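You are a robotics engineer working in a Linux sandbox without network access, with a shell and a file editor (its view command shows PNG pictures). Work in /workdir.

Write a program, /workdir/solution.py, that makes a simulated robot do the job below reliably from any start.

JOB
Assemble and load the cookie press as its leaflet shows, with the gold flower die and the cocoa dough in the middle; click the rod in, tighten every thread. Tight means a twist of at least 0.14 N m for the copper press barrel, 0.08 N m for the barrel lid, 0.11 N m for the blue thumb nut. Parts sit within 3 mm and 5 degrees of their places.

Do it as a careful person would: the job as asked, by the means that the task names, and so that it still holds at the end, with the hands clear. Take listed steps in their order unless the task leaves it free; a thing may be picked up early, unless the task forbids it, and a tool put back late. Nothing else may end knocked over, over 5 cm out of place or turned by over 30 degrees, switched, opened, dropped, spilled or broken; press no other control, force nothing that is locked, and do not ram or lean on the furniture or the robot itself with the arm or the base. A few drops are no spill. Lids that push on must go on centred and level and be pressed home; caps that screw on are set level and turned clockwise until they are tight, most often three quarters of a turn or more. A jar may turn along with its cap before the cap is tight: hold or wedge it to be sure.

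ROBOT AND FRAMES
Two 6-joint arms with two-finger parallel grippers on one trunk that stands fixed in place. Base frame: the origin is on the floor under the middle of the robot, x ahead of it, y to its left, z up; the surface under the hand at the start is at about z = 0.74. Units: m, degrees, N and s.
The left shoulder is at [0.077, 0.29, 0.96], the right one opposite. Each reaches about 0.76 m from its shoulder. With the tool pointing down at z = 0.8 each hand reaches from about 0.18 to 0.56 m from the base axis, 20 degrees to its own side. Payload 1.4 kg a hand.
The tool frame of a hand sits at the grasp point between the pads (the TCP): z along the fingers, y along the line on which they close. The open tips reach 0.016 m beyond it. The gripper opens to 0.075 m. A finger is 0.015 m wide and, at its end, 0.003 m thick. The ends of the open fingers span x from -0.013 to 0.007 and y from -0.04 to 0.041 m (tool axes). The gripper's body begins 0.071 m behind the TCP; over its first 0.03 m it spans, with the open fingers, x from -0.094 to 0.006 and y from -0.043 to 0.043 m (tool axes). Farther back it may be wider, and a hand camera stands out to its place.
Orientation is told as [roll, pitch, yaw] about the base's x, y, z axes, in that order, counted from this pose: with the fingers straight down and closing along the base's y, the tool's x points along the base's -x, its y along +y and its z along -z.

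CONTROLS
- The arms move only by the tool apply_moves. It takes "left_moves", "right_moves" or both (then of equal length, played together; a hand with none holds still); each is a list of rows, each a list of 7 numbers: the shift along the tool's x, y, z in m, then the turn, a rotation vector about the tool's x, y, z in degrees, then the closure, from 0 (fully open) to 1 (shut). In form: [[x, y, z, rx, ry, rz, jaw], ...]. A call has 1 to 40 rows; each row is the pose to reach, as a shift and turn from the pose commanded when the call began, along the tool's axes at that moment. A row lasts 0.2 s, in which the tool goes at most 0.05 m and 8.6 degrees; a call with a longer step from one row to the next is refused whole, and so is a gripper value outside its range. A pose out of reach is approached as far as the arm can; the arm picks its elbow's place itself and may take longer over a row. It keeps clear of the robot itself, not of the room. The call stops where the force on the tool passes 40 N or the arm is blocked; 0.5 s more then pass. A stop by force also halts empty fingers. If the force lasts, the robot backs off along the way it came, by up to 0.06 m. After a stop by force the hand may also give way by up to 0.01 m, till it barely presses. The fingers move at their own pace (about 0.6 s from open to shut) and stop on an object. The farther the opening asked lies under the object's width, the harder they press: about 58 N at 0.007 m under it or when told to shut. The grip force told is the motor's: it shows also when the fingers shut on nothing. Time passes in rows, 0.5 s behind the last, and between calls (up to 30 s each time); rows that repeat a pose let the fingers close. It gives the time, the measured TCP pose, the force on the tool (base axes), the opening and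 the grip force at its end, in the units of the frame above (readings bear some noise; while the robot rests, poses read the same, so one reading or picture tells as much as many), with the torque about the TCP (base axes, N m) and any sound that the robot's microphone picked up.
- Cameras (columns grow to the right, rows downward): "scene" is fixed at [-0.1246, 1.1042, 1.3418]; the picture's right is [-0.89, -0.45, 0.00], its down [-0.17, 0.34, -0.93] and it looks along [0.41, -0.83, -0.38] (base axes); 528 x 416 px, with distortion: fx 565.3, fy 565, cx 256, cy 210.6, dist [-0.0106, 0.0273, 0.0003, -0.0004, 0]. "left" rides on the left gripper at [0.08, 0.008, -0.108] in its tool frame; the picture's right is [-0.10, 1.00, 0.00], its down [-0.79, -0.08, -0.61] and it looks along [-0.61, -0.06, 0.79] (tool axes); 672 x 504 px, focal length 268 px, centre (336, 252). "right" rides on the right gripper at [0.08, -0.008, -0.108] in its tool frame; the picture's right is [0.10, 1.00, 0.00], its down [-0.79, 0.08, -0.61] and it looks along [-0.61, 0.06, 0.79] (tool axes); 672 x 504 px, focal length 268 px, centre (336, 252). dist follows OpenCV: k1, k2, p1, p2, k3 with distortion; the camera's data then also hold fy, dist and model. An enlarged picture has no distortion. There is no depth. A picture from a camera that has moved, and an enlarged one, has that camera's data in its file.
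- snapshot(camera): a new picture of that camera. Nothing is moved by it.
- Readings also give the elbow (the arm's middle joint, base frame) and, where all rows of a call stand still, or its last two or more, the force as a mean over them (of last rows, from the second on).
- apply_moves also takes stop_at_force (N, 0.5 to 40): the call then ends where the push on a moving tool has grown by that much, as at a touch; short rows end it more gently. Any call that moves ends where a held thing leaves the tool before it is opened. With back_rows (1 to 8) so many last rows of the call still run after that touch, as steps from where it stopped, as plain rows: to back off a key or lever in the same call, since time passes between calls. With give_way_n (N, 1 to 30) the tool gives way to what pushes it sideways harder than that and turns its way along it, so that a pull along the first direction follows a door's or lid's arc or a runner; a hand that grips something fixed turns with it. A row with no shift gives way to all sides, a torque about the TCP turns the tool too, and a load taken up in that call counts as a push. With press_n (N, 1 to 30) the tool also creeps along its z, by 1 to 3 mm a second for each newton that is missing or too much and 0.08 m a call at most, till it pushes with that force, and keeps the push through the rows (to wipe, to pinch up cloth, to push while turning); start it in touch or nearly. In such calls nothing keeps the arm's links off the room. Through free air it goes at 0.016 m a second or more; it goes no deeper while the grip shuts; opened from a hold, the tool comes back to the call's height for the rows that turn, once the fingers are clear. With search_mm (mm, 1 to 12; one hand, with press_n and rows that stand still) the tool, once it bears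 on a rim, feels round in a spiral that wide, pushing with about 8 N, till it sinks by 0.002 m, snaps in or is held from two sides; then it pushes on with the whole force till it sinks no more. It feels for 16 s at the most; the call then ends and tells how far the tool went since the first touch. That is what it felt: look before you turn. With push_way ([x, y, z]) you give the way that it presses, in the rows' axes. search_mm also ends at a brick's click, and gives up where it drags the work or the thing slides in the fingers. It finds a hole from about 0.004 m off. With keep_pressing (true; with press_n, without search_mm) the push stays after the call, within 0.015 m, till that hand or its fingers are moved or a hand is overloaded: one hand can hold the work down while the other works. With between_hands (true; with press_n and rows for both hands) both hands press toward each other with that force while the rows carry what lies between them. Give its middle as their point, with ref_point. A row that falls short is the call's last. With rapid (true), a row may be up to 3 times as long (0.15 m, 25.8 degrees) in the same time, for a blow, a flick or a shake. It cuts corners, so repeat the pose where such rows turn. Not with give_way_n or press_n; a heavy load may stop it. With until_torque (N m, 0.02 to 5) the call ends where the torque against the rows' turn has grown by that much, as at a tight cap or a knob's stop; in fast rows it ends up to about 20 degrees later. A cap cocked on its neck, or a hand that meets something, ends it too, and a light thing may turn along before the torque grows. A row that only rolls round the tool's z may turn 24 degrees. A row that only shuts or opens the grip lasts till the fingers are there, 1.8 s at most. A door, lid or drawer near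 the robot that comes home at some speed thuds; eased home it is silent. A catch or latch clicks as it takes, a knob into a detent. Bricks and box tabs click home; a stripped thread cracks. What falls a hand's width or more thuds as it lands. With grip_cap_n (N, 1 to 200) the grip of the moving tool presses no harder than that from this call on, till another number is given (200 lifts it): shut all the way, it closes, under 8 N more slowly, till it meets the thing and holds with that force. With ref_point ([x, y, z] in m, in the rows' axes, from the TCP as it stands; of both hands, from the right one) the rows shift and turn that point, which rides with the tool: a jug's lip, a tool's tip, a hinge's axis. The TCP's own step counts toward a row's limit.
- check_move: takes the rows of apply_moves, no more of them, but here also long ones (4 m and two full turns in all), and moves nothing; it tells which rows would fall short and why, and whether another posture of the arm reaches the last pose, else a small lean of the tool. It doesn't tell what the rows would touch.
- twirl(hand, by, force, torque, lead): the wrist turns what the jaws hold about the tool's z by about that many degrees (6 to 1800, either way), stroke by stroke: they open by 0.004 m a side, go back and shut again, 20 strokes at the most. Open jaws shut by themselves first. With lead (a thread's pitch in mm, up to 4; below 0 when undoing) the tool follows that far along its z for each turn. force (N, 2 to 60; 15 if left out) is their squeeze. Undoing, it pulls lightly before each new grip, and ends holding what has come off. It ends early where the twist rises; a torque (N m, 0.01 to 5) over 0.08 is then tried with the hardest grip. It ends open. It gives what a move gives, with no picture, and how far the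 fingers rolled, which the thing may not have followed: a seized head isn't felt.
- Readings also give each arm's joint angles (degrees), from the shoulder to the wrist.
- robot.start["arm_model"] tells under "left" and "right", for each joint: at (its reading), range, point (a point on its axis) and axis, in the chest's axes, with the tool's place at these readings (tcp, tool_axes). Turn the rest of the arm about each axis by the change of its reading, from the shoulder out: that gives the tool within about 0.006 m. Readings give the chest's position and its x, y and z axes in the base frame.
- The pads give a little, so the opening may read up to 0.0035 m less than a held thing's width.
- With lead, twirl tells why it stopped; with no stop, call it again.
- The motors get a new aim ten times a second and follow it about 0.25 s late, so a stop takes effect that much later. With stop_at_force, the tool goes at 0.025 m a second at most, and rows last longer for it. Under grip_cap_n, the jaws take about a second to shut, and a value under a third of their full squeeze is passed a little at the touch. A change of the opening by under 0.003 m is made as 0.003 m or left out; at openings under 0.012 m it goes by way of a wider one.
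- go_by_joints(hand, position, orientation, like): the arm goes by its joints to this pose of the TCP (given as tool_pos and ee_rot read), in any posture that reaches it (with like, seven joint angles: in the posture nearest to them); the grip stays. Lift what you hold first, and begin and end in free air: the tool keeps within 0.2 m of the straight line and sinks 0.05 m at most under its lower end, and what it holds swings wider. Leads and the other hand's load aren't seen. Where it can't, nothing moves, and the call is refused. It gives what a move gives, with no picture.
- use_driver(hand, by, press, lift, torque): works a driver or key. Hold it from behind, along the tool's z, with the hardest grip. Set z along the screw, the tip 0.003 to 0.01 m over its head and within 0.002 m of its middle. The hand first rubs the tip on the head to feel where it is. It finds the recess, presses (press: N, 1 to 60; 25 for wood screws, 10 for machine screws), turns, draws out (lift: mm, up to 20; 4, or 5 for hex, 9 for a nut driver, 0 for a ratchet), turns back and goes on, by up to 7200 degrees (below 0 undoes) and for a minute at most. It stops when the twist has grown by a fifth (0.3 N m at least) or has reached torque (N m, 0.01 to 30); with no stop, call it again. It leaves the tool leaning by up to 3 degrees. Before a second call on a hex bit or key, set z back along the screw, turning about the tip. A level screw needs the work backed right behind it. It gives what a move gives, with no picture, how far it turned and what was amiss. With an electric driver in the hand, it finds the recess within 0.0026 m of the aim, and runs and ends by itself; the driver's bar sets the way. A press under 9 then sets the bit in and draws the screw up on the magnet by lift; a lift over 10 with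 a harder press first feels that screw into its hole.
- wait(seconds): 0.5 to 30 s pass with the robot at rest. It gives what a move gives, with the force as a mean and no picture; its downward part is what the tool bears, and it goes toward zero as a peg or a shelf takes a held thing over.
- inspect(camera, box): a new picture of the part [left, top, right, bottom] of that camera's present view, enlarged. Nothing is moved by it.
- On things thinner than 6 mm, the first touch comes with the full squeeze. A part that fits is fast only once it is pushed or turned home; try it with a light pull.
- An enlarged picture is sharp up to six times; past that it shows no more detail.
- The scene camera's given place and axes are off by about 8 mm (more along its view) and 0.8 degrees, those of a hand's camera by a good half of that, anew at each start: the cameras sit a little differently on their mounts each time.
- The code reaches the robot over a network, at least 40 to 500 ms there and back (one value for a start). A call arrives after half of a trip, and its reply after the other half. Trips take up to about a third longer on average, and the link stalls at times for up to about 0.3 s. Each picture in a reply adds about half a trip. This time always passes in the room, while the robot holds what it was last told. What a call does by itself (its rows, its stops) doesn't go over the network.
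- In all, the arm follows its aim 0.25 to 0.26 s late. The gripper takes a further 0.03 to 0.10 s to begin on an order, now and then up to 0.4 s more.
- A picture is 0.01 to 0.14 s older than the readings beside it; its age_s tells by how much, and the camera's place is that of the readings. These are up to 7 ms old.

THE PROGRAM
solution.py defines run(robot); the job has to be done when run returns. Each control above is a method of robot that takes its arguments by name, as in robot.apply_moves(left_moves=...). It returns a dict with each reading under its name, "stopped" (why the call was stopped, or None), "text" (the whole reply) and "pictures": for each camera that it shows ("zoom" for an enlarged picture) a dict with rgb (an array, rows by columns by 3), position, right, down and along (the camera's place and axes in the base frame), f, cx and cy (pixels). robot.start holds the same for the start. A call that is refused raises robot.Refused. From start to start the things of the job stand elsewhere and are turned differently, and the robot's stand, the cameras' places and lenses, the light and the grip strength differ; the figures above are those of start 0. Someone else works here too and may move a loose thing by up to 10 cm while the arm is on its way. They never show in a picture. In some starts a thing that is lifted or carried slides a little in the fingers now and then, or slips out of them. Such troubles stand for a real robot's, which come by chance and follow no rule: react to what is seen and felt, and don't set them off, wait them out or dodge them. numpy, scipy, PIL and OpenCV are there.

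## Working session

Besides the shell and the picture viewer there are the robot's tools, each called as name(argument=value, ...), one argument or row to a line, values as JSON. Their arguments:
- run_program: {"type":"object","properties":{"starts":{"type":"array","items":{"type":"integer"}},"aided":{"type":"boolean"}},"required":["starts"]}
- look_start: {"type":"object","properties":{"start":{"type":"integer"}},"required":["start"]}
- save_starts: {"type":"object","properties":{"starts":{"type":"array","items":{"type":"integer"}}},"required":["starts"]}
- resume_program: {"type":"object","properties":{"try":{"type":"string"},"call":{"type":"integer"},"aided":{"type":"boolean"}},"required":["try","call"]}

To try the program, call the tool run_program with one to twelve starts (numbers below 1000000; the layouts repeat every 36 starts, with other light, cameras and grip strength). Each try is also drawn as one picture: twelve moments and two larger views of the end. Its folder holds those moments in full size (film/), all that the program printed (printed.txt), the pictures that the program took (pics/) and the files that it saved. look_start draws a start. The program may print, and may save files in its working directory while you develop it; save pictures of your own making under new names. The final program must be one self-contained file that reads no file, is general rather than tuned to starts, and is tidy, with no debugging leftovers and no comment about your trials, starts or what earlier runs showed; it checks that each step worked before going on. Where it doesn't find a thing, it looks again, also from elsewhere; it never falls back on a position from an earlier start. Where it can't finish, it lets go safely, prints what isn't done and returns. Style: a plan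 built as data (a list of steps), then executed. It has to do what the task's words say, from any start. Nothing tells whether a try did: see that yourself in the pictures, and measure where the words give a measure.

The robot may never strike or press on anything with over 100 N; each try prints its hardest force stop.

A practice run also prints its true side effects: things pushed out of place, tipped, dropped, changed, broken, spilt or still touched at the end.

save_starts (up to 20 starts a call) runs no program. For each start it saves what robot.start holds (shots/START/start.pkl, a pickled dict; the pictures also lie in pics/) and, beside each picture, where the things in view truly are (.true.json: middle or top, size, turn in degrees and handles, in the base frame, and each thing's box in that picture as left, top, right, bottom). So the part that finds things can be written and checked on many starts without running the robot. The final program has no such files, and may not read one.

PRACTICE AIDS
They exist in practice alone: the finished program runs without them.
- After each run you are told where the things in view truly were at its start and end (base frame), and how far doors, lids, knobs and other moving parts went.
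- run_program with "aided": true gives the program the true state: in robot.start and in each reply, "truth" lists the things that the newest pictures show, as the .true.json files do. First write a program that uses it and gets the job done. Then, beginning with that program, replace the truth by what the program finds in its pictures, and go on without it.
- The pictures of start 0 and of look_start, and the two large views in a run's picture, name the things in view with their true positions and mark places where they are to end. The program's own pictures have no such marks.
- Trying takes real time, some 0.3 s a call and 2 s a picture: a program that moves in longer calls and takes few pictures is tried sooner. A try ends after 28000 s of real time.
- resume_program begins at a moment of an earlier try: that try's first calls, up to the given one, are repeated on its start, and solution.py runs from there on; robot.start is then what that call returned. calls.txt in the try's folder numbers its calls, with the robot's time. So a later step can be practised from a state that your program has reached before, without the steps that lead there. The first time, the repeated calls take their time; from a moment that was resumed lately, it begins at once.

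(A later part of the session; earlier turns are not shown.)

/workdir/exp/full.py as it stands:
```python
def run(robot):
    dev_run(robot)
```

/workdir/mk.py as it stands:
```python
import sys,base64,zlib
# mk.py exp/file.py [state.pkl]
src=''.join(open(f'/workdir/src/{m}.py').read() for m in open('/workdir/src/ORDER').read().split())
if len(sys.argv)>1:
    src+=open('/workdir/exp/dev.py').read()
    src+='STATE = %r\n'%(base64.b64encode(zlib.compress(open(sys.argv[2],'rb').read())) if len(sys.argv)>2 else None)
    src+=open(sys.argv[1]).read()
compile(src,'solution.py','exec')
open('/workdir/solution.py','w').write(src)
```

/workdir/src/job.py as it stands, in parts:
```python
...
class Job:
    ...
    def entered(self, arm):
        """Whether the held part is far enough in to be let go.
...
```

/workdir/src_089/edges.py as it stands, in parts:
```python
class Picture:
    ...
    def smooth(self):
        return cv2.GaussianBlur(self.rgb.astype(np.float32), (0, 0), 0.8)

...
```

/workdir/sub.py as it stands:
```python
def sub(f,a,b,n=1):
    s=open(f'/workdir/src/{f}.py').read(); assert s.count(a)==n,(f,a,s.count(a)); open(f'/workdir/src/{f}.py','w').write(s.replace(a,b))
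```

```bash
cd /workdir
cat src/geom.py src/edges.py src/shapes.py; sed -n '1,/def find/p' src/world.py
```

```text
import copy
import functools
import math

import cv2
import numpy as np
from scipy import ndimage, optimize, spatial
from scipy.spatial.transform import Rotation

UP = np.array([0.0, 0.0, 1.0])
FINGERS_DOWN = np.diag([-1.0, 1.0, -1.0])


def first(entry):
    return entry[0]


def unit(v):
    v = np.asarray(v, float)
    return v / np.linalg.norm(v, axis=-1, keepdims=True)


def rot(vector):
    return cv2.Rodrigues(np.asarray(vector, float))[0]


def rotvec(matrix):
    return Rotation.from_matrix(matrix).as_rotvec()


def pose(position=(0, 0, 0), axes=np.eye(3)):
    T = np.eye(4)
    T[:3, :3], T[:3, 3] = axes, position
    return T


def inv(T):
    return pose(-T[:3, :3].T @ T[:3, 3], T[:3, :3].T)


def apply(T, points):
    return np.asarray(points, float) @ T[:3, :3].T + T[:3, 3]


def shifted(T, shift):
    return pose(T[:3, 3] + shift, T[:3, :3])


def turned(T, vector, about):
    R = rot(vector)
    return pose(about + R @ (T[:3, 3] - about), R @ T[:3, :3])


def spun(T, degrees):
    """The pose turned about the upright through its origin by each of the angles."""
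    return np.array([turned(T, UP * math.radians(angle), T[:3, 3]) for angle in degrees])


def swing(a, b):
    """Rotation vector that takes direction a to direction b."""
    c = np.cross(a, b)
    s = np.linalg.norm(c)
    return c / s * math.atan2(s, np.dot(a, b)) if s > 1e-9 else np.zeros(3)


def between(A, B, share):
    turn = rotvec(A[:3, :3].T @ B[:3, :3])
    return pose(A[:3, 3] + share * (B[:3, 3] - A[:3, 3]), A[:3, :3] @ rot(share * turn))


def gap(A, B):
    """Distance in m and angle in degrees between two poses."""
    return np.linalg.norm(A[:3, 3] - B[:3, 3]), math.degrees(np.linalg.norm(rotvec(A[:3, :3].T @ B[:3, :3])))


def wrap(angle, period=2 * math.pi):
    return (angle + period / 2) % period - period / 2


def heading(degrees):
    return np.array([math.cos(math.radians(degrees)), math.sin(math.radians(degrees)), 0.0])


def hand_axes(yaw, pitch=0.0, roll=0.0):
    """Tool axes, fingers down, then rolled, pitched and yawed (degrees)."""
    return Rotation.from_euler("xyz", [roll, pitch, yaw], degrees=True).as_matrix() @ FINGERS_DOWN


def rpy(axes):
    return Rotation.from_matrix(axes @ FINGERS_DOWN).as_euler("xyz", degrees=True)


def turns_about(axis, angles):
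    """Rotation matrices about one axis for an array of angles."""
    K = np.array([[0, -axis[2], axis[1]], [axis[2], 0, -axis[0]], [-axis[1], axis[0], 0]])
    a = np.asarray(angles, float)[..., None, None]
    return np.eye(3) + np.sin(a) * K + (1 - np.cos(a)) * (K @ K)


def angle_about(axis, a, b):
    """Signed angle from a to b, seen along the axis."""
    along = (a @ axis) * (b @ axis)
    return np.arctan2(np.cross(a, b) @ axis, np.sum(a * b, -1) - along)


class Chain:
    """Kinematics of one arm, in the base frame and in radians."""

    def __init__(self, model, chest):
        used = [0, 1, 3, 4, 5, 6]
        self.q0 = np.radians(model["at"])[used]
        self.low, self.high = np.radians(model["range"])[used].T
        self.points = apply(chest, model["point"])[used]
        self.axes = unit(np.array(model["axis"])[used] @ chest[:3, :3].T)
        u, _, v = np.linalg.svd(np.array(model["tool_axes"]).T)
        self.tool = chest @ pose(model["tcp"], u @ v)
        self.wrist = self.points[4] + self.axes[4] * (self.axes[4] @ (self.points[5] - self.points[4]))

    def moved(self, T):
        chain = copy.copy(self)
        chain.points, chain.axes = apply(T, self.points), self.axes @ T[:3, :3].T
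        chain.tool, chain.wrist = T @ self.tool, apply(T, self.wrist)
        return chain

    def links(self, q):
        """The displacement of each link from where the model gives it: [..., 6, 4, 4]."""
        q = np.asarray(q, float)
        out, T = [], np.eye(4)
        for j in range(6):
            step = np.zeros(q.shape[:-1] + (4, 4))
            step[..., :3, :3] = turns_about(self.axes[j], q[..., j] - self.q0[j])
            step[..., :3, 3] = self.points[j] - step[..., :3, :3] @ self.points[j]
            step[..., 3, 3] = 1
            T = T @ step
            out.append(T)
        return np.stack(out, -3)

    def forward(self, q):
        return self.links(q)[..., 5, :, :] @ self.tool

    def solve(self, T):
        """Elbow-up joint angles for tool poses, and the room (rad) left to the nearest limit or to full stretch."""
        D = np.asarray(T) @ inv(self.tool)
        a, p = self.axes, self.points
        wrist = D[..., :3, :3] @ self.wrist + D[..., :3, 3]
        d1 = angle_about(a[0], self.wrist - p[0], wrist - p[0])
        back = turns_about(a[0], -d1)
        R = back @ D[..., :3, :3]
        wrist = (back @ (wrist - p[0])[..., None])[..., 0] + p[0]
        roll_axis = R @ a[5]
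        side = np.cross(a[4], a[5]) @ a[1]
        d5 = (np.arcsin(np.clip(roll_axis @ a[1], -1, 1)) - math.asin(a[5] @ a[1])) * np.sign(side)
        R5 = turns_about(a[4], d5)
        pitch = angle_about(a[1], R5 @ a[5], roll_axis)
        Rp = turns_about(a[1], pitch)
        d6 = angle_about(a[5], a[4], np.swapaxes(Rp @ R5, -1, -2) @ R @ a[4])
        reach = wrist - Rp @ (self.wrist - p[3]) - p[1]
        flat = np.eye(3) - np.outer(a[1], a[1])
        upper, fore = flat @ (p[2] - p[1]), flat @ (p[3] - p[2])
        lu, lf = np.linalg.norm(upper), np.linalg.norm(fore)
        cosine = (np.sum((reach @ flat) ** 2, -1) - lu ** 2 - lf ** 2) / (2 * lu * lf)
        bend = angle_about(a[1], upper, fore)
        d3 = np.sign(bend) * np.arccos(np.clip(cosine, -1, 1)) - bend
        d2 = angle_about(a[1], upper + turns_about(a[1], d3) @ fore, reach)
        q = self.q0 + np.stack([d1, d2, d3, pitch - d2 - d3, d5, d6], -1)
        middle = (self.low + self.high) / 2
        q = middle + wrap(q - middle)
        return q, np.minimum(np.minimum(q - self.low, self.high - q).min(-1), 1.5 * (1 - np.abs(cosine)))


class Picture:
    """One picture with its pinhole data. Points are given in the camera's frame."""

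    def __init__(self, data):
        self.rgb = np.asarray(data["rgb"])[..., :3]
        self.f, self.centre = data["f"], np.array([data["cx"], data["cy"]]) - 0.5
        self.size = np.array(self.rgb.shape[1::-1])
        self.zoom = self.f / 267.6
        self.maps, self.grain = {}, None

    @functools.lru_cache(maxsize=2)
    def smooth(self):
        return cv2.GaussianBlur(self.rgb.astype(np.float32), (0, 0), 0.8)

    @functools.lru_cache(maxsize=2)
    def edge_ways(self):
        """Each pixel's edge as a vector at twice its angle, near 1 long where it stands out from the grain."""
        gx, gy = (cv2.Sobel(self.smooth(), cv2.CV_32F, dx, 1 - dx, scale=1 / 8) for dx in (1, 0))
        xx, yy, xy = (cv2.transform(a * b, np.ones((1, 3))) for a, b in ((gx, gx), (gy, gy), (gx, gy)))
        self.grain = max(math.sqrt(np.median((xx + yy)[::3, ::3])), 0.9)
        return np.dstack([xx - yy, 2 * xy]) / (xx + yy + (3 * self.grain + 1.5) ** 2)[..., None]

    def project(self, points):
        return self.f * points[..., :2] / np.maximum(points[..., 2:], 1e-3) + self.centre

    def rays(self, pixels):
        flat = (np.asarray(pixels, float) - self.centre) / self.f
        return np.concatenate([flat, np.ones(flat.shape[:-1] + (1,))], -1)

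    def shows(self, pixels, margin=3):
        return np.all((pixels >= margin) & (pixels < self.size - margin - 1), -1)

    def hides(self, pixels):
        """Which pixels show the camera's own hand."""
        mask = np.zeros(self.rgb.shape[:2], np.uint8)
        for shape, T in self.hand:
            cv2.fillConvexPoly(mask, cv2.convexHull(np.int32(self.project(apply(T, shape.corners)))), 1)
        return self.sample(cv2.dilate(mask, np.ones((9, 9), np.uint8)), pixels) > 0

    def sample(self, image, pixels):
        pixels = pixels.astype(np.float32)
        return cv2.remap(image, pixels[..., 0], pixels[..., 1], cv2.INTER_LINEAR, borderMode=cv2.BORDER_REPLICATE)

    def contrast(self, pixels, normals, reach):
        """Strength of the colour change along each normal, in half-pixel steps out to +-reach."""
        steps = np.arange(-2 * reach - 2, 2 * reach + 3) / 2
        colour = self.sample(self.smooth(), pixels[:, None] + steps[None, :, None] * normals[:, None])
        return steps[2:-2], np.linalg.norm(colour[:, 4:] - colour[:, :-4], axis=-1) / 2


class Turned:
    """A solid of revolution about z. The section runs anticlockwise in (r, z), in mm.

    rings and walls name the corners and the sides of the section that show as edges; soft rings show in outline only."""

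    def __init__(self, section, rings, walls, soft=()):
        self.section = np.array(section, float) / 1000
        self.rings, self.walls, self.soft = list(rings) + list(soft), walls, soft
        self.radius, self.height = self.section.max(0)
        hull = spatial.ConvexHull(np.vstack([self.section, self.section * [-1, 1]]))
        self.faces = hull.equations[hull.equations[:, 0] > -1e-9]
        self.corners = np.array([(r * math.cos(a), r * math.sin(a), z) for r, z in hull.points[hull.vertices] if r > 0
                                 for a in np.arange(10) * math.pi / 5])

    def distance(self, points):
        flat = np.stack([np.hypot(points[..., 0], points[..., 1]), points[..., 2]], -1)
        return (flat @ self.faces[:, :2].T + self.faces[:, 2]).max(-1)

    def outline(self, eye, spacing):
        points, tangents, groups = [], [], []
        for i in self.rings:
            r, z = self.section[i]
            count = max(16, int(2 * math.pi * r / spacing))
            a = np.arange(count) * 2 * math.pi / count
            if i in self.soft:
                out = eye[0] * np.cos(a) + eye[1] * np.sin(a) - r
                facing = [dz * out - dr * (eye[2] - z) for dr, dz in np.diff(self.section[i - 1:i + 2], axis=0)]
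                a = a[facing[0] * facing[1] < 0]
            points.append(np.stack([r * np.cos(a), r * np.sin(a), np.full(len(a), z)], 1))
            tangents.append(np.stack([-np.sin(a), np.cos(a), np.zeros(len(a))], 1))
            groups.append(np.full(len(a), i))
        for i in self.walls:
            (r0, z0), (r1, z1) = self.section[i], self.section[i + 1]
            cosine = (r0 + (r1 - r0) / (z1 - z0) * (eye[2] - z0)) / max(np.hypot(eye[0], eye[1]), 1e-6)
            if abs(cosine) < 1:
                count = max(2, int(math.hypot(r1 - r0, z1 - z0) / spacing))
                for a in math.atan2(eye[1], eye[0]) + np.array([1, -1]) * math.acos(cosine):
                    p0, p1 = (np.array([r * math.cos(a), r * math.sin(a), z]) for r, z in ((r0, z0), (r1, z1)))
                    points.append(p0 + (np.arange(count)[:, None] + 0.5) / count * (p1 - p0))
                    tangents.append(np.tile(unit(p1 - p0), (count, 1)))
                    groups.append(np.full(count, 100 + i))
        return np.concatenate(points), np.concatenate(tangents), np.concatenate(groups)

    def hides(self, points, eye):
        """Which points the solid hides from the eye."""
        way = unit(eye - points)
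        far = np.linalg.norm(eye - points, axis=1)
        a0 = np.sum(way[:, :2] ** 2, 1)
        b0 = np.sum(way[:, :2] * points[:, :2], 1)
        c0 = np.sum(points[:, :2] ** 2, 1)
        hidden = np.zeros(len(points), bool)
        with np.errstate(all="ignore"):
            for (r0, z0), (r1, z1) in zip(self.section, np.roll(self.section, -1, 0)):
                if abs(z1 - z0) < 1e-6:
                    t = (z0 - points[:, 2]) / way[:, 2]
                    r = np.sqrt(a0 * t * t + 2 * b0 * t + c0)
                    hidden |= (t > 6e-4) & (t < far) & (r > min(r0, r1)) & (r < max(r0, r1))
                    continue
                slope = (r1 - r0) / (z1 - z0)
                r, dr = r0 + slope * (points[:, 2] - z0), slope * way[:, 2]
                a, b, c = a0 - dr * dr, b0 - r * dr, c0 - r * r
                root = np.sqrt(b * b - a * c)
                for t in ((-b - root) / a, (-b + root) / a):
                    z = points[:, 2] + t * way[:, 2]
                    hidden |= (t > 6e-4) & (t < far) & (z > min(z0, z1)) & (z < max(z0, z1))
        return hidden


class Block:
    """The convex hull of some corners, with the straight lines on it that show as edges, in mm."""

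    def __init__(self, corners, lines=()):
        self.corners = np.array(corners, float) / 1000
        self.faces = np.unique(spatial.ConvexHull(self.corners).equations.round(9), axis=0)
        self.lines = np.array(lines, float).reshape(-1, 2, 3) / 1000
        self.radius = np.linalg.norm(self.corners[:, :2], axis=1).max()
        self.height = self.corners[:, 2].max()

    def distance(self, points):
        return (points @ self.faces[:, :3].T + self.faces[:, 3]).max(-1)

    def outline(self, eye, spacing):
        points, tangents = [np.zeros((0, 3))], [np.zeros((0, 3))]
        for a, b in self.lines:
            count = max(1, int(np.linalg.norm(b - a) / spacing))
            points.append(a + (np.arange(count)[:, None] + 0.5) / count * (b - a))
            tangents.append(np.tile(unit(b - a), (count, 1)))
        points = np.concatenate(points)
        return points, np.concatenate(tangents), np.zeros(len(points), int)

    def hides(self, points, eye):
        with np.errstate(all="ignore"):
            rate = unit(eye - points) @ self.faces[:, :3].T
            t = -(points @ self.faces[:, :3].T + self.faces[:, 3]) / rate
        enter = np.where(rate < 0, t, 0).max(1)
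        leave = np.where(rate > 0, t, np.inf).min(1)
        return (leave > np.maximum(enter, 0) + 6e-4) & (enter < np.linalg.norm(eye - points, axis=1))


class Lines(Block):
    """Edges that hide nothing."""

    def hides(self, points, eye):
        return np.zeros(len(points), bool)


def prism(plan, bottom, top, marks=(), uprights=False, floor=True):
    """An upright block over a convex plan; marks are further outlines on its top."""
    loops = [np.c_[loop, np.full(len(loop), z)] for loop, z in [(plan, bottom), (plan, top)] + [(m, top) for m in marks]]
    lines = [pair for loop in loops[0 if floor else 1:] for pair in zip(loop, np.roll(loop, -1, 0))]
    return Block(np.vstack(loops[:2]), lines + (list(zip(loops[0], loops[1])) if uprights else []))


def visible_edges(picture, solids, covers=(), spacing=5.0):
    """Edge points of (shape, pose) pairs that the picture shows: (owner, point, tangent, group)."""
    found = []
    for k, (shape, T) in enumerate(solids):
        points, tangents, groups = shape.outline(inv(T)[:3, 3], spacing * max(T[2, 3], 0.03) / picture.f)
        seen = apply(T, points)
        keep = np.flatnonzero(picture.shows(picture.project(seen)) & (seen[:, 2] > 0.02))
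        for other, place in list(solids) + list(covers):
            back = inv(place)
            keep = keep[~other.hides(apply(back, seen[keep]), back[:3, 3])]
        found.append((np.full(len(keep), k), points[keep], tangents[keep], groups[keep]))
    return [np.concatenate(column) for column in zip(*found)]


def edge_pixels(picture, poses, owner, points, tangents):
< truncated lines 349-399 >
... in np.rint(3 * rates / step).astype(int)]
    tries = np.stack(np.meshgrid(*grid, indexing="ij"), -1).reshape(-1, 3)
    tries = tries[np.sum(tries ** 2, 1) <= 9.5]
    shifts = tries @ axes.T * spread
    field = cv2.GaussianBlur(picture.edge_ways(), (0, 0), 0.55 * step) * max(1.0, step / 3)
    at = picture.project(seen + (shifts @ frame[:3, :3].T)[:, None])
    score = np.einsum("tnk,nk->t", picture.sample(field, at), ways) / len(ways) - 0.005 * np.sum(tries ** 2, 1)
    best = []
    while len(best) < count and score.max() > -1:
        k = score.argmax()
        best.append((shifts[k], step))
        score[np.linalg.norm((tries - tries[k]) * rates, axis=1) < 2.5 * step] = -2
    return best


def locate(picture, body, guess, frame, spread, covers=(), count=3):
    """Fit a rigid body, a list of (shape, pose), to the picture's edges.

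    guess is its likely pose; spread gives how far it may be off along and about the axes of frame."""
    spread = np.asarray(spread, float)

    def placed(x):
        T = frame @ pose(x[:3], rot(x[3:])) @ inv(frame) @ guess
        return T, [(shape, T @ at) for shape, at in body]

    fits = []
    for shift, step in likely_shifts(picture, placed(np.zeros(6))[1], covers, frame, spread[:3], count):
        x = np.r_[shift, np.zeros(3)]
        reaches = [int(r) for r in np.rint(np.geomspace(max(2 * step, 2 + picture.zoom), 2, 7))] + [2, 2]
        for k, reach in enumerate(reaches):
            T, solids = placed(x)
            poses = [at for _, at in solids]
            if k in (0, 4):
                owner, points, tangents, _ = visible_edges(picture, solids, covers, 3.0)
            if len(owner) < 12:
                break
            pixels, normals = edge_pixels(picture, poses, owner, points, tangents)
            offset, sure = nearest_edges(picture, pixels, normals, reach)
            weight = sure / (1 + (offset / (0.3 * reach)) ** 2)
            seen = np.einsum("nij,nj->ni", np.array(poses)[owner, :3, :3], points) + np.array(poses)[owner, :3, 3]
            pull = np.c_[normals, -np.sum(normals * seen[:, :2], 1) / seen[:, 2]] * picture.f / seen[:, 2:]
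            J = np.hstack([pull @ frame[:3, :3], np.cross(seen - apply(frame, x[:3]), pull) @ frame[:3, :3]])
            noise = (0.2 * reach) ** 2 + (6e-5 * picture.f / seen[:, 2].mean()) ** 2
            weight = weight / noise * min(0.5, 60 / len(weight))
            H = J.T @ (weight[:, None] * J) + np.diag(spread ** -2)
            x = x + np.linalg.solve(H, J.T @ (weight * offset) - x / spread ** 2)
        else:
            near = math.hypot(0.85, 1.8e-4 * picture.f / seen[:, 2].mean())
            support = np.mean(sure * np.exp(-0.5 * (offset / near) ** 2))
            fits.append(Fit(placed(x)[0], support, 3.0 * len(owner) * seen[:, 2].mean() / picture.f, np.sum((x / spread) ** 2)))
    return best_of(fits)


def rounded(length, width, radius):
    a = np.radians([0, 30, 60, 90])
    corner = np.array([length, width]) / 2 - radius + radius * np.stack([np.cos(a), np.sin(a)], 1)
    half = np.vstack([corner, corner[::-1] * [-1, 1]])
    return np.vstack([half, -half])


def rectangle(length, width):
    return np.array([(1, 1), (-1, 1), (-1, -1), (1, -1)]) * [length / 2, width / 2]


def ring(middle, radius):
    loop = [middle + radius * heading(angle) for angle in range(0, 361, 30)]
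    return list(zip(loop, loop[1:]))


FOOT = Turned([(39, 0), (40, 0), (40, 3), (28.5, 15.6), (28.5, 32), (27.5, 33), (25.7, 33), (24.5, 31.5), (24.5, 17),
               (20, 17), (20, 13), (25, 13)], [1, 2, 5, 6, 9, 10], [2, 3])
DIE = Turned([(0, 0), (22.5, 0), (23.5, 1), (23.5, 6.8), (20.3, 6.8), (20.3, 1.9), (0, 1.9)], [2, 3, 4, 5], [2])
HOLES = Lines(1000 * DIE.corners, sum((ring(1.9 * UP + 10.4 * heading(a), 3.5) for a in range(0, 360, 60)), ring(1.9 * UP, 2.95)))
BARREL = Turned([(22, 0), (23.2, 0), (23.7, 0.9), (23.7, 9), (24, 9.2), (24, 97.5), (26.5, 100), (24, 101), (24, 111.3),
                 (23.3, 112), (22, 112)], [0, 2, 6, 7, 9, 10], [4, 7])
DOUGH = Turned([(0, 0), (18, 0), (19.5, 1.6), (19.5, 25.2), (18.3, 28.6), (10, 29.7), (0, 30)], [], [2], soft=[1, 2, 3, 4])
PISTON = Turned([(0, 0), (19.5, 0), (20.5, 1.4), (20.5, 10), (19.5, 11), (9, 11), (9, 26), (6.35, 26), (5.3, 25), (5.3, 11),
                 (0, 11)], [2, 3, 4, 6, 7, 8], [2, 5])
SHAFT = Turned([(0, 0), (5, 0), (5, 71.9), (0, 71.9)], [1, 2], [1])
SQUARE = prism(rectangle(7.07, 7.07), 72, 82, uprights=True, floor=False)
STUD = Turned([(0, 82.1), (2.85, 82.1), (2.85, 84.5), (2.85, 92.5), (2, 94), (0, 94)], [4], [2, 3])
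LID = Turned([(25, 0), (27, 0), (28.2, 1.5), (28.2, 12.8), (26.7, 15.4), (10.9, 15.4), (9.9, 22.3), (6.5, 22.3), (5.6, 21.3),
              (5.6, 12), (25, 12)], [4, 5, 6, 7, 8], [2], soft=[1, 2, 3])
HANDLE = prism(rounded(88, 20, 8), 0, 12, [rectangle(9, 9)])
NUT = Turned([(0, 0), (11.5, 0), (12.6, 1.5), (12.6, 12.7), (11.5, 14.7), (6, 16.8), (0, 17)], [], [2], soft=[1, 2, 3, 4, 5])
PLATE = Turned([(0, 0), (62, 0), (83, 8), (83, 11), (76, 11), (60, 3.7), (0, 3.7)], [3], [])
ROD_HOLDER = prism(rectangle(56, 56), 0, 32, uprights=True)
DIE_HOLDER = prism(rectangle(236, 60), 0, 12, uprights=True)
SHELF = prism(rectangle(320, 920), 800, 850)


LIFTS = np.radians([(0, -8, 0, 4, 0, 0), (0, -8, -8, 12, 0, 0), (0, -18, 0, 6, 0, 0), (0, -18, -14, 20, 0, 0), (0, -30, 0, 5, 0, 0),
                    (0, -30, -20, 20, 0, 0), (0, -45, -10, 10, 0, 0)])


class Thing:
    """Something on the table: a list of (shape, pose) pairs and the pose T of the whole."""

    def __init__(self, name, T=None, shapes=None):
        self.name, self.T = name, T
        self.body = [(shape, np.eye(4)) for shape in shapes or SHAPES[name]]
        self.grip, self.screwed = None, 0.0

    def solids(self, T=None):
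        T = self.T if T is None else T
        return [(shape, T @ at) for shape, at in self.body]

    def corners(self, T=None):
        return np.vstack([apply(at, shape.corners) for shape, at in self.solids(T)])

    def middle(self, T=None):
        corners = self.corners(T)
        return (corners.min(0) + corners.max(0)) / 2

    def distance(self, points):
        return np.min([shape.distance(apply(inv(at), points)) for shape, at in self.solids()], 0)


class World:
    """What the robot knows of the table, and moves that keep clear of it."""

    def __init__(self, robot):
        self.robot = robot
        self.left, self.right = self.arms = [Arm(robot, "left"), Arm(robot, "right")]
        self.things, self.pressed, self.shunned = [], [], []
        self.shelf = Thing("shelf", np.eye(4))
        self.table = None

    def named(self, name):
        return next(thing for thing in self.things if thing.name == name)

    def heard(self, sound):
        return any(sound in arm.heard for arm in self.arms)

    def on_press(self, point, within=0.03):
        return bool(self.pressed) and np.linalg.norm((point - self.pressed[0].T[:3, 3])[:2]) < within

    def top(self):
        """How high the press reaches."""
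        return max(thing.corners()[:, 2].max() for thing in self.pressed)

    def move(self, thing, T):
        """Note a thing's new pose; the foot takes along what is built on it."""
        for rider in self.pressed[1:] if thing.name == "foot" else []:
            rider.T = T @ inv(thing.T) @ rider.T
        thing.T = T

    def press(self):
        """The foot and all that is built on it, as one thing."""
        whole = Thing("press", self.pressed[0].T, [FOOT])
        whole.body = [(shape, inv(whole.T) @ T) for thing in self.pressed for shape, T in thing.solids()]
        return whole

    def inside(self, points):
        """How far the points lie within the table's outline."""
        return -(points[..., :2] @ self.table[:, :2].T + self.table[:, 2]).max(-1)

    def ground(self, thing, point):
        """The height above the table at which a thing would stand at a point."""
        for bed in self.standing():
            if bed.name in BEDS.get(thing.name, ()) and bed.distance(np.r_[point[:2], TABLE + 0.002]) < 0:
                return BEDS[thing.name][bed.name]
        return 0.0

    def other(self, arm):
        return self.right if arm is self.left else self.left

    def standing(self):
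        return [thing for thing in self.things if thing.T is not None and thing.grip is None]

    def clearance(self, arm, q, width=None, ignore=(), alone=False):
        """Least distance of the arm from everything else for each posture in q; alone leaves out its load and the other arm."""
        centres, radii = arm.balls(q, width)
        guard = np.r_[radii[:-9] + 0.02, radii[-9] + 0.002]
        room = np.minimum((centres[..., 2] - radii - TABLE + 0.006).min(-1), (self.shelf.distance(centres[..., :-8, :]) - guard).min(-1))
        if not alone:
            room = np.minimum(room, self.apart(arm, q, width, self.other(arm).q) - 0.005)
        if arm.held and not alone:
            tool = arm.chain.forward(q)
            corners = np.einsum("...ij,nj->...ni", tool[..., :3, :3], arm.held.corners(arm.held.grip)) + tool[..., None, :3, 3]
            room = np.minimum(room, corners[..., 2].min(-1) - TABLE + 0.01)
            centres, radii = np.concatenate([centres, corners], -2), np.r_[radii, np.zeros(corners.shape[-2])]
        for thing in self.standing():
            corners = thing.corners()
            near = np.all((centres > corners.min(0) - 0.08) & (centres < corners.max(0) + 0.08), -1)
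            if thing not in ignore and near.any():
                distance = np.full(near.shape, 0.08)
                distance[near] = thing.distance(centres[near])
                room = np.minimum(room, (distance - radii).min(-1))
        return room

    def apart(self, arm, q, width, others):
        """Least distance of the arm from the other one, whose joint angles are given."""
        (mine, radii), (theirs, sizes) = arm.balls(q, width), self.other(arm).balls(others)
        distance = np.linalg.norm(mine[..., radii > 0.003, None, :] - theirs[sizes > 0.003], axis=-1)
        return (distance - radii[radii > 0.003, None] - sizes[sizes > 0.003]).min((-1, -2))

    def ways_up(self, arm, q):
        """Joint paths that lift the hand from a posture, the lowest first: straight up, or by raising the arm."""
        ways = [np.array([q, np.clip(q + lift, arm.chain.low + 0.03, arm.chain.high - 0.03)]) for lift in LIFTS]
        path, room = arm.chain.solve(np.array([shifted(arm.chain.forward(q), height * UP) for height in np.arange(1, 9) * 0.03]))
        ways += [np.vstack([q, path[:count]]) for count in (2, 4, 6, 8) if room[:count].min() > 0.03]
        return [q[None]] + sorted(ways, key=lambda way: arm.chain.forward(way[-1])[2, 3])

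    def ways_round(self, arm, q):
        """Joint paths that lift the hand from a posture after the sidestep that leaves it the most room to rise."""
        steps = [length * heading(angle) + rise * UP for length in (0.03, 0.06, 0.1) for rise in (0, 0.03) for angle in range(0, 360, 30)]
        shifts = np.array([np.vstack([np.outer(np.arange(1, 7) / 6, step), step + np.outer(np.arange(1, 9) * 0.025, UP)])
                           for step in steps])
        paths, room = arm.chain.solve(np.array([[shifted(arm.chain.forward(q), shift) for shift in way] for way in shifts]))
        clear = np.where(room > 0.03, self.clearance(arm, paths), [-1] * 6 + [0.015] * 8).clip(max=0.03)
        step = np.vstack([q, paths[np.argmax(clear.min(1) + clear.mean(1)), :6]])
        return [np.vstack([step[:-1], way]) for way in self.ways_up(arm, step[-1])]

    def route(self, arm, ups, downs):
        """The first clear joint path that joins a way up to a way down, else the least tight one; and how much room it lacks."""
        ends, best = self.clearance(arm, np.array([ups[0][0], downs[0][0]])), (np.inf, None)
        for a, b in sorted(np.ndindex(len(ups), len(downs)), key=lambda ab: (max(ab), sum(ab))):
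            via = np.vstack([ups[a], downs[b][::-1]])
            path = np.vstack([np.linspace(p, n, int(np.abs(n - p).max() / 0.035) + 2)[1:] for p, n in zip(via, via[1:])])
            at = arm.chain.forward(path)[:, :3, 3]
            gone = np.cumsum(np.linalg.norm(np.diff(at, axis=0, prepend=[arm.tool[:3, 3]]), axis=1))
            wanted = np.minimum(np.minimum(ends[0] + 0.15 * gone, ends[1] + 0.15 * (gone[-1] - gone)) - 0.002, 0.022)
            clear = self.clearance(arm, path)
            if clear.min() > min(*ends, 0.006) - 0.003:
                best = min(best, ((wanted - clear).max(), path), key=first)
            if best[0] <= 0:
                break
        return best

    def travel(self, arm, goal, speed=0.035):
        """Go to a pose by the joints, over or round whatever is in the way. A pose that cannot be got to is shunned from then on."""
        end, room = arm.chain.solve(goal)
        if room < -0.02:
            raise Trouble(f"the {arm.side} arm cannot reach there")
        ups, downs = self.ways_up(arm, arm.q), self.ways_up(arm, end)
        lack, path = self.route(arm, ups, downs)
        if lack > 0.008:
            lack, path = self.route(arm, ups + self.ways_round(arm, arm.q), downs + self.ways_round(arm, end))
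        if path is None:
            self.shunned.append(goal)
            raise Trouble(f"the {arm.side} arm has no free way")
        if arm.adrift and self.clearance(arm, arm.q[None])[0] > 0.012:
            arm.regain_aim()
        arm.follow(path, speed if lack < 0.008 else speed / 2)
        arm.expect_free()
        if arm.adrift and self.clearance(arm, end[None])[0] > 0.012:
            arm.regain_aim()
            arm.follow([end], speed)

    def park(self, arm):
        goal = pose(arm.base + 0.25 * heading(25 * arm.sign) + 0.98 * UP, hand_axes(25 * arm.sign))
        if gap(arm.tool, goal)[0] > 0.03:
            self.travel(arm, goal)

    def covers(self, picture, thing):
        """Solids that may hide a part of the thing, in the camera's frame."""
        back = inv(picture.T)
        pixels = picture.project(apply(back, thing.corners(self.pose_of(thing))))
        found = list(picture.hand)
        for other in self.things:
            if other is not thing and other.T is not None and not (thing.name == "press" and other in self.pressed):
                for shape, T in other.solids(back @ self.pose_of(other)):
                    theirs = picture.project(apply(T, shape.corners))
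                    if np.all(theirs.max(0) > pixels.min(0) - 8) and np.all(theirs.min(0) < pixels.max(0) + 8):
                        found.append((shape, T))
        other = self.other(picture.arm)
        return found + [(shape, back @ T) for shape, T in other.hand_solids() + self.shelf.solids()]

    def pose_of(self, thing):
        for arm in self.arms:
            if arm.held is thing:
                thing.T = arm.tool @ thing.grip
        return thing.T

    def find(self, picture, thing, spread, axes=np.eye(3), guess=None, count=3, only=()):
```

```bash
cd /workdir && python3 - <<'EOF'
from sub import sub
sub('edges','''        self.maps, self.grain = {}, None
''','''        self.maps = {}
''')
sub('edges','''    @functools.lru_cache(maxsize=2)
    def edge_ways(self):
        """Each pixel's edge as a vector at twice its angle, near 1 long where it stands out from the grain."""
        gx, gy = (cv2.Sobel(self.smooth(), cv2.CV_32F, dx, 1 - dx, scale=1 / 8) for dx in (1, 0))
        xx, yy, xy = (cv2.transform(a * b, np.ones((1, 3))) for a, b in ((gx, gx), (gy, gy), (gx, gy)))
        self.grain = max(math.sqrt(np.median((xx + yy)[::3, ::3])), 0.9)
        return''','''    @functools.lru_cache(maxsize=1)
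    def slopes(self):
        """Products of the colour's slopes in x and y: xx, yy and xy."""
        gx, gy = (cv2.Sobel(self.smooth(), cv2.CV_32F, dx, 1 - dx, scale=1 / 8) for dx in (1, 0))
        return [cv2.transform(a * b, np.ones((1, 3))) for a, b in ((gx, gx), (gy, gy), (gx, gy))]

    @functools.cached_property
    def grain(self):
        xx, yy, _ = self.slopes()
        return max(math.sqrt(np.median((xx + yy)[::3, ::3])), 0.9)

    @functools.lru_cache(maxsize=2)
    def edge_ways(self):
        """Each pixel's edge as a vector at twice its angle, near 1 long where it stands out from the grain."""
        xx, yy, xy = self.slopes()
        return''')
EOF
sed -n 1,60p dry.py | cut -c1-200; (timeout 550 python3 dry.py 0 1 2 | tail -4) 
```

```text
from dv import *
from t24 import truth
import traceback
class Dry:
    class Refused(Exception): pass
    def __init__(s):
        s.start=Fake('runs/059_start1').start; s.n=0; s.t=0; s.q={}; s.cart={}; s.aim={}; s.w={'left':.075,'right':.075}; s.f={'left':0,'right':0}; s.low=(1,); s.step=None
    def bind(s,job):
        s.job=job
        for a in job.world.arms: s.q[a.side]=s.aim[a.side]=a.reading.copy()
    def reply(s,text='',tq=0):
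        r={'stopped':None,'text':text}; s.n+=1; s.t+=0.7
        for a in s.job.world.arms:
            T=a.told.forward(s.q[a.side])
            for k,v in dict(tool_pos=T[:3,3],ee_rot=rpy(T[:3,:3]),width=s.w[a.side],grasp_force=s.f[a.side],ft_force=[0,0,0],torque=[0,0,tq]).items(): r[a.side+'_'+k]=v
        return r
    def wait(s,seconds): return s.reply(tq=s.tq)
    def apply_moves(s,left_moves=None,right_moves=None,**kw):
        side='left' if left_moves else 'right'; rows=np.array(left_moves or right_moves); a=getattr(s.job.world,side); T=s.cart.setdefault(side,a.told.forward(s.aim[side])); s.t+=0.2*len(rows); s.cart
        for r in rows:
            s.aim[side],room=a.told.solve(T@pose(r[:3],rot(np.radians(r[3:6]))))
            if room<-0.04 and s.low!=s.step: s.low=s.step; print('   out of range',s.step,'%.2f'%room,np.degrees(s.aim[side]).round(),[f.name for f in traceback.extract_stack()][1:-2])
            s.q[side]=np.clip(s.q[side],s.aim[side]-FRICTION,s.aim[side]+FRICTION)
        if 'grip_cap_n' in kw: s.q[side]=s.aim[side].copy()
        w=0.0751*(1-rows[-1,6]); want=getattr(s,'want',0)
        s.w[side],s.f[side]=(max(w,want-0.001),3) if w<want and (w==0 or want>0.035 and w>want-.004) else (w,0)
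        if w==0 and a.anchored: s.w[side]=0.009
        s.tq=0.3 if s.step and s.step[0]=='screw' and s.job.world.named(s.step[1]).screwed>360*THREADS[s.step[1]].turns-65 else 0
        return s.reply('heard: snap' if s.step and s.step[0]=='click' and kw.get('rapid') else '',s.tq)
def layout(W,s):
    cal=pickle.load(open(f'cal/{s if 1<=s<=12 else 4}.pkl','rb')); W.table=cal['table']
    if 1<=s<=12: W.things=[Thing(n,T) for n,T in cal['things'] if n!='clutter']+[Thing('clutter',pose(TABLE*UP),[Block(c*1000)]) for c in cal['clutter']]
    else:
        W.things=true_things(truth(s)); names=[t.name for t in W.things]
        if 'rod holder' not in names: W.things.append(Thing('rod holder',shifted(W.named('rod').T,-0.008*UP)))
        if 'rod' not in names: W.things.append(Thing('rod',shifted(W.named('rod holder').T,0.008*UP)))
        x=min(min(t.corners()[:,0].min() for t in W.things)-0.02,np.mean([t.middle()[0] for t in W.things])-0.195)
        W.table=spatial.ConvexHull([(x,-.27),(x,.6),(.85,.6),(.85,-.27)]).equations
Hands.close_up=lambda s,*a: None; Arm.gauge=lambda s,o: (s.set_jaw(o,200),s.width)[1]
def _spot(s,arm,thing,*a,**k): s.world.robot.t+=0.3
Hands.spot=_spot; Hands.feel=lambda s,arm: None; Hands.sight=lambda s,arm: np.zeros(3); Job.read_square=lambda *a: None
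Job.level=lambda s,arm,thing: -thing.screwed/360*THREADS[thing.name].pitch
_shut=Hands.shut
def shut(s,arm,thing,force): s.world.robot.want=PARTS[thing.name].width; return _shut(s,arm,thing,force)
Hands.shut=shut
_take=Hands.take
def take(s,thing,move):
    OUT.append('%s:%s%.0f/%.0f'%(thing.name[:3],move.arm.side[0].upper(),tilt(move.start@move.grasp@pose(axes=FINGERS_DOWN)),move.cost)); return _take(s,thing,move)
Hands.take=take
_sw=Planner.sweep
def sweep(s,*a):
    r=_sw(s,*a)
    if s.world.robot.step[0]=='screw' and traceback.extract_stack()[-2].name=='screw': OUT.append('<%d>'%(5*len(r)))
    return r
Planner.sweep=sweep
for s in map(int,sys.argv[1:] if __name__=='__main__' else []):
    r=Dry(); job=Job(r); r.bind(job); layout(job.world,s); OUT=[]; t0=time.time()
    try:
        for r.step in PLAN[1:]:
            job.part=None; getattr(job,r.step[0])(r.step[1])
0 11s 861 1225 foo:L0/2 l@0.37,0.24 die:L0/3 bar:L38/14 <235> hon:L0/4 coc:L0/3 hon:L10/4 pis:L0/2 rod:L27/5 lid:L20/4 <245> han:L10/4 nut:L10/3 <150> 
1 13s 934 1369 foo:L45/13 l@0.37,0.17 die:L0/3 bar:L35/22 bar:L39/15 <235> hon:R0/6 hon:L0/2 coc:L20/5 hon:R0/6 hon:L0/2 pis:L10/2 rod:R34/8 lid:L10/3 <245> han:L10/4 nut:L10/3 <135> 
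2 13s 920 1337 foo:L0/2 l@0.37,0.23 die:L0/3 bar:L9/19 bar:L48/14 <235> hon:L27/7 coc:L10/4 hon:L27/7 pis:L40/9 pis:L0/2 rod:L40/10 lid:L20/5 <245> han:R40/12 han:L10/3 nut:L10/3 <135> 
```

```bash
cd /workdir && python3 mk.py exp/full.py && df -h /workdir | tail -1
```

```text
/dev/vda        252G  6.9G   75G   9% /
```

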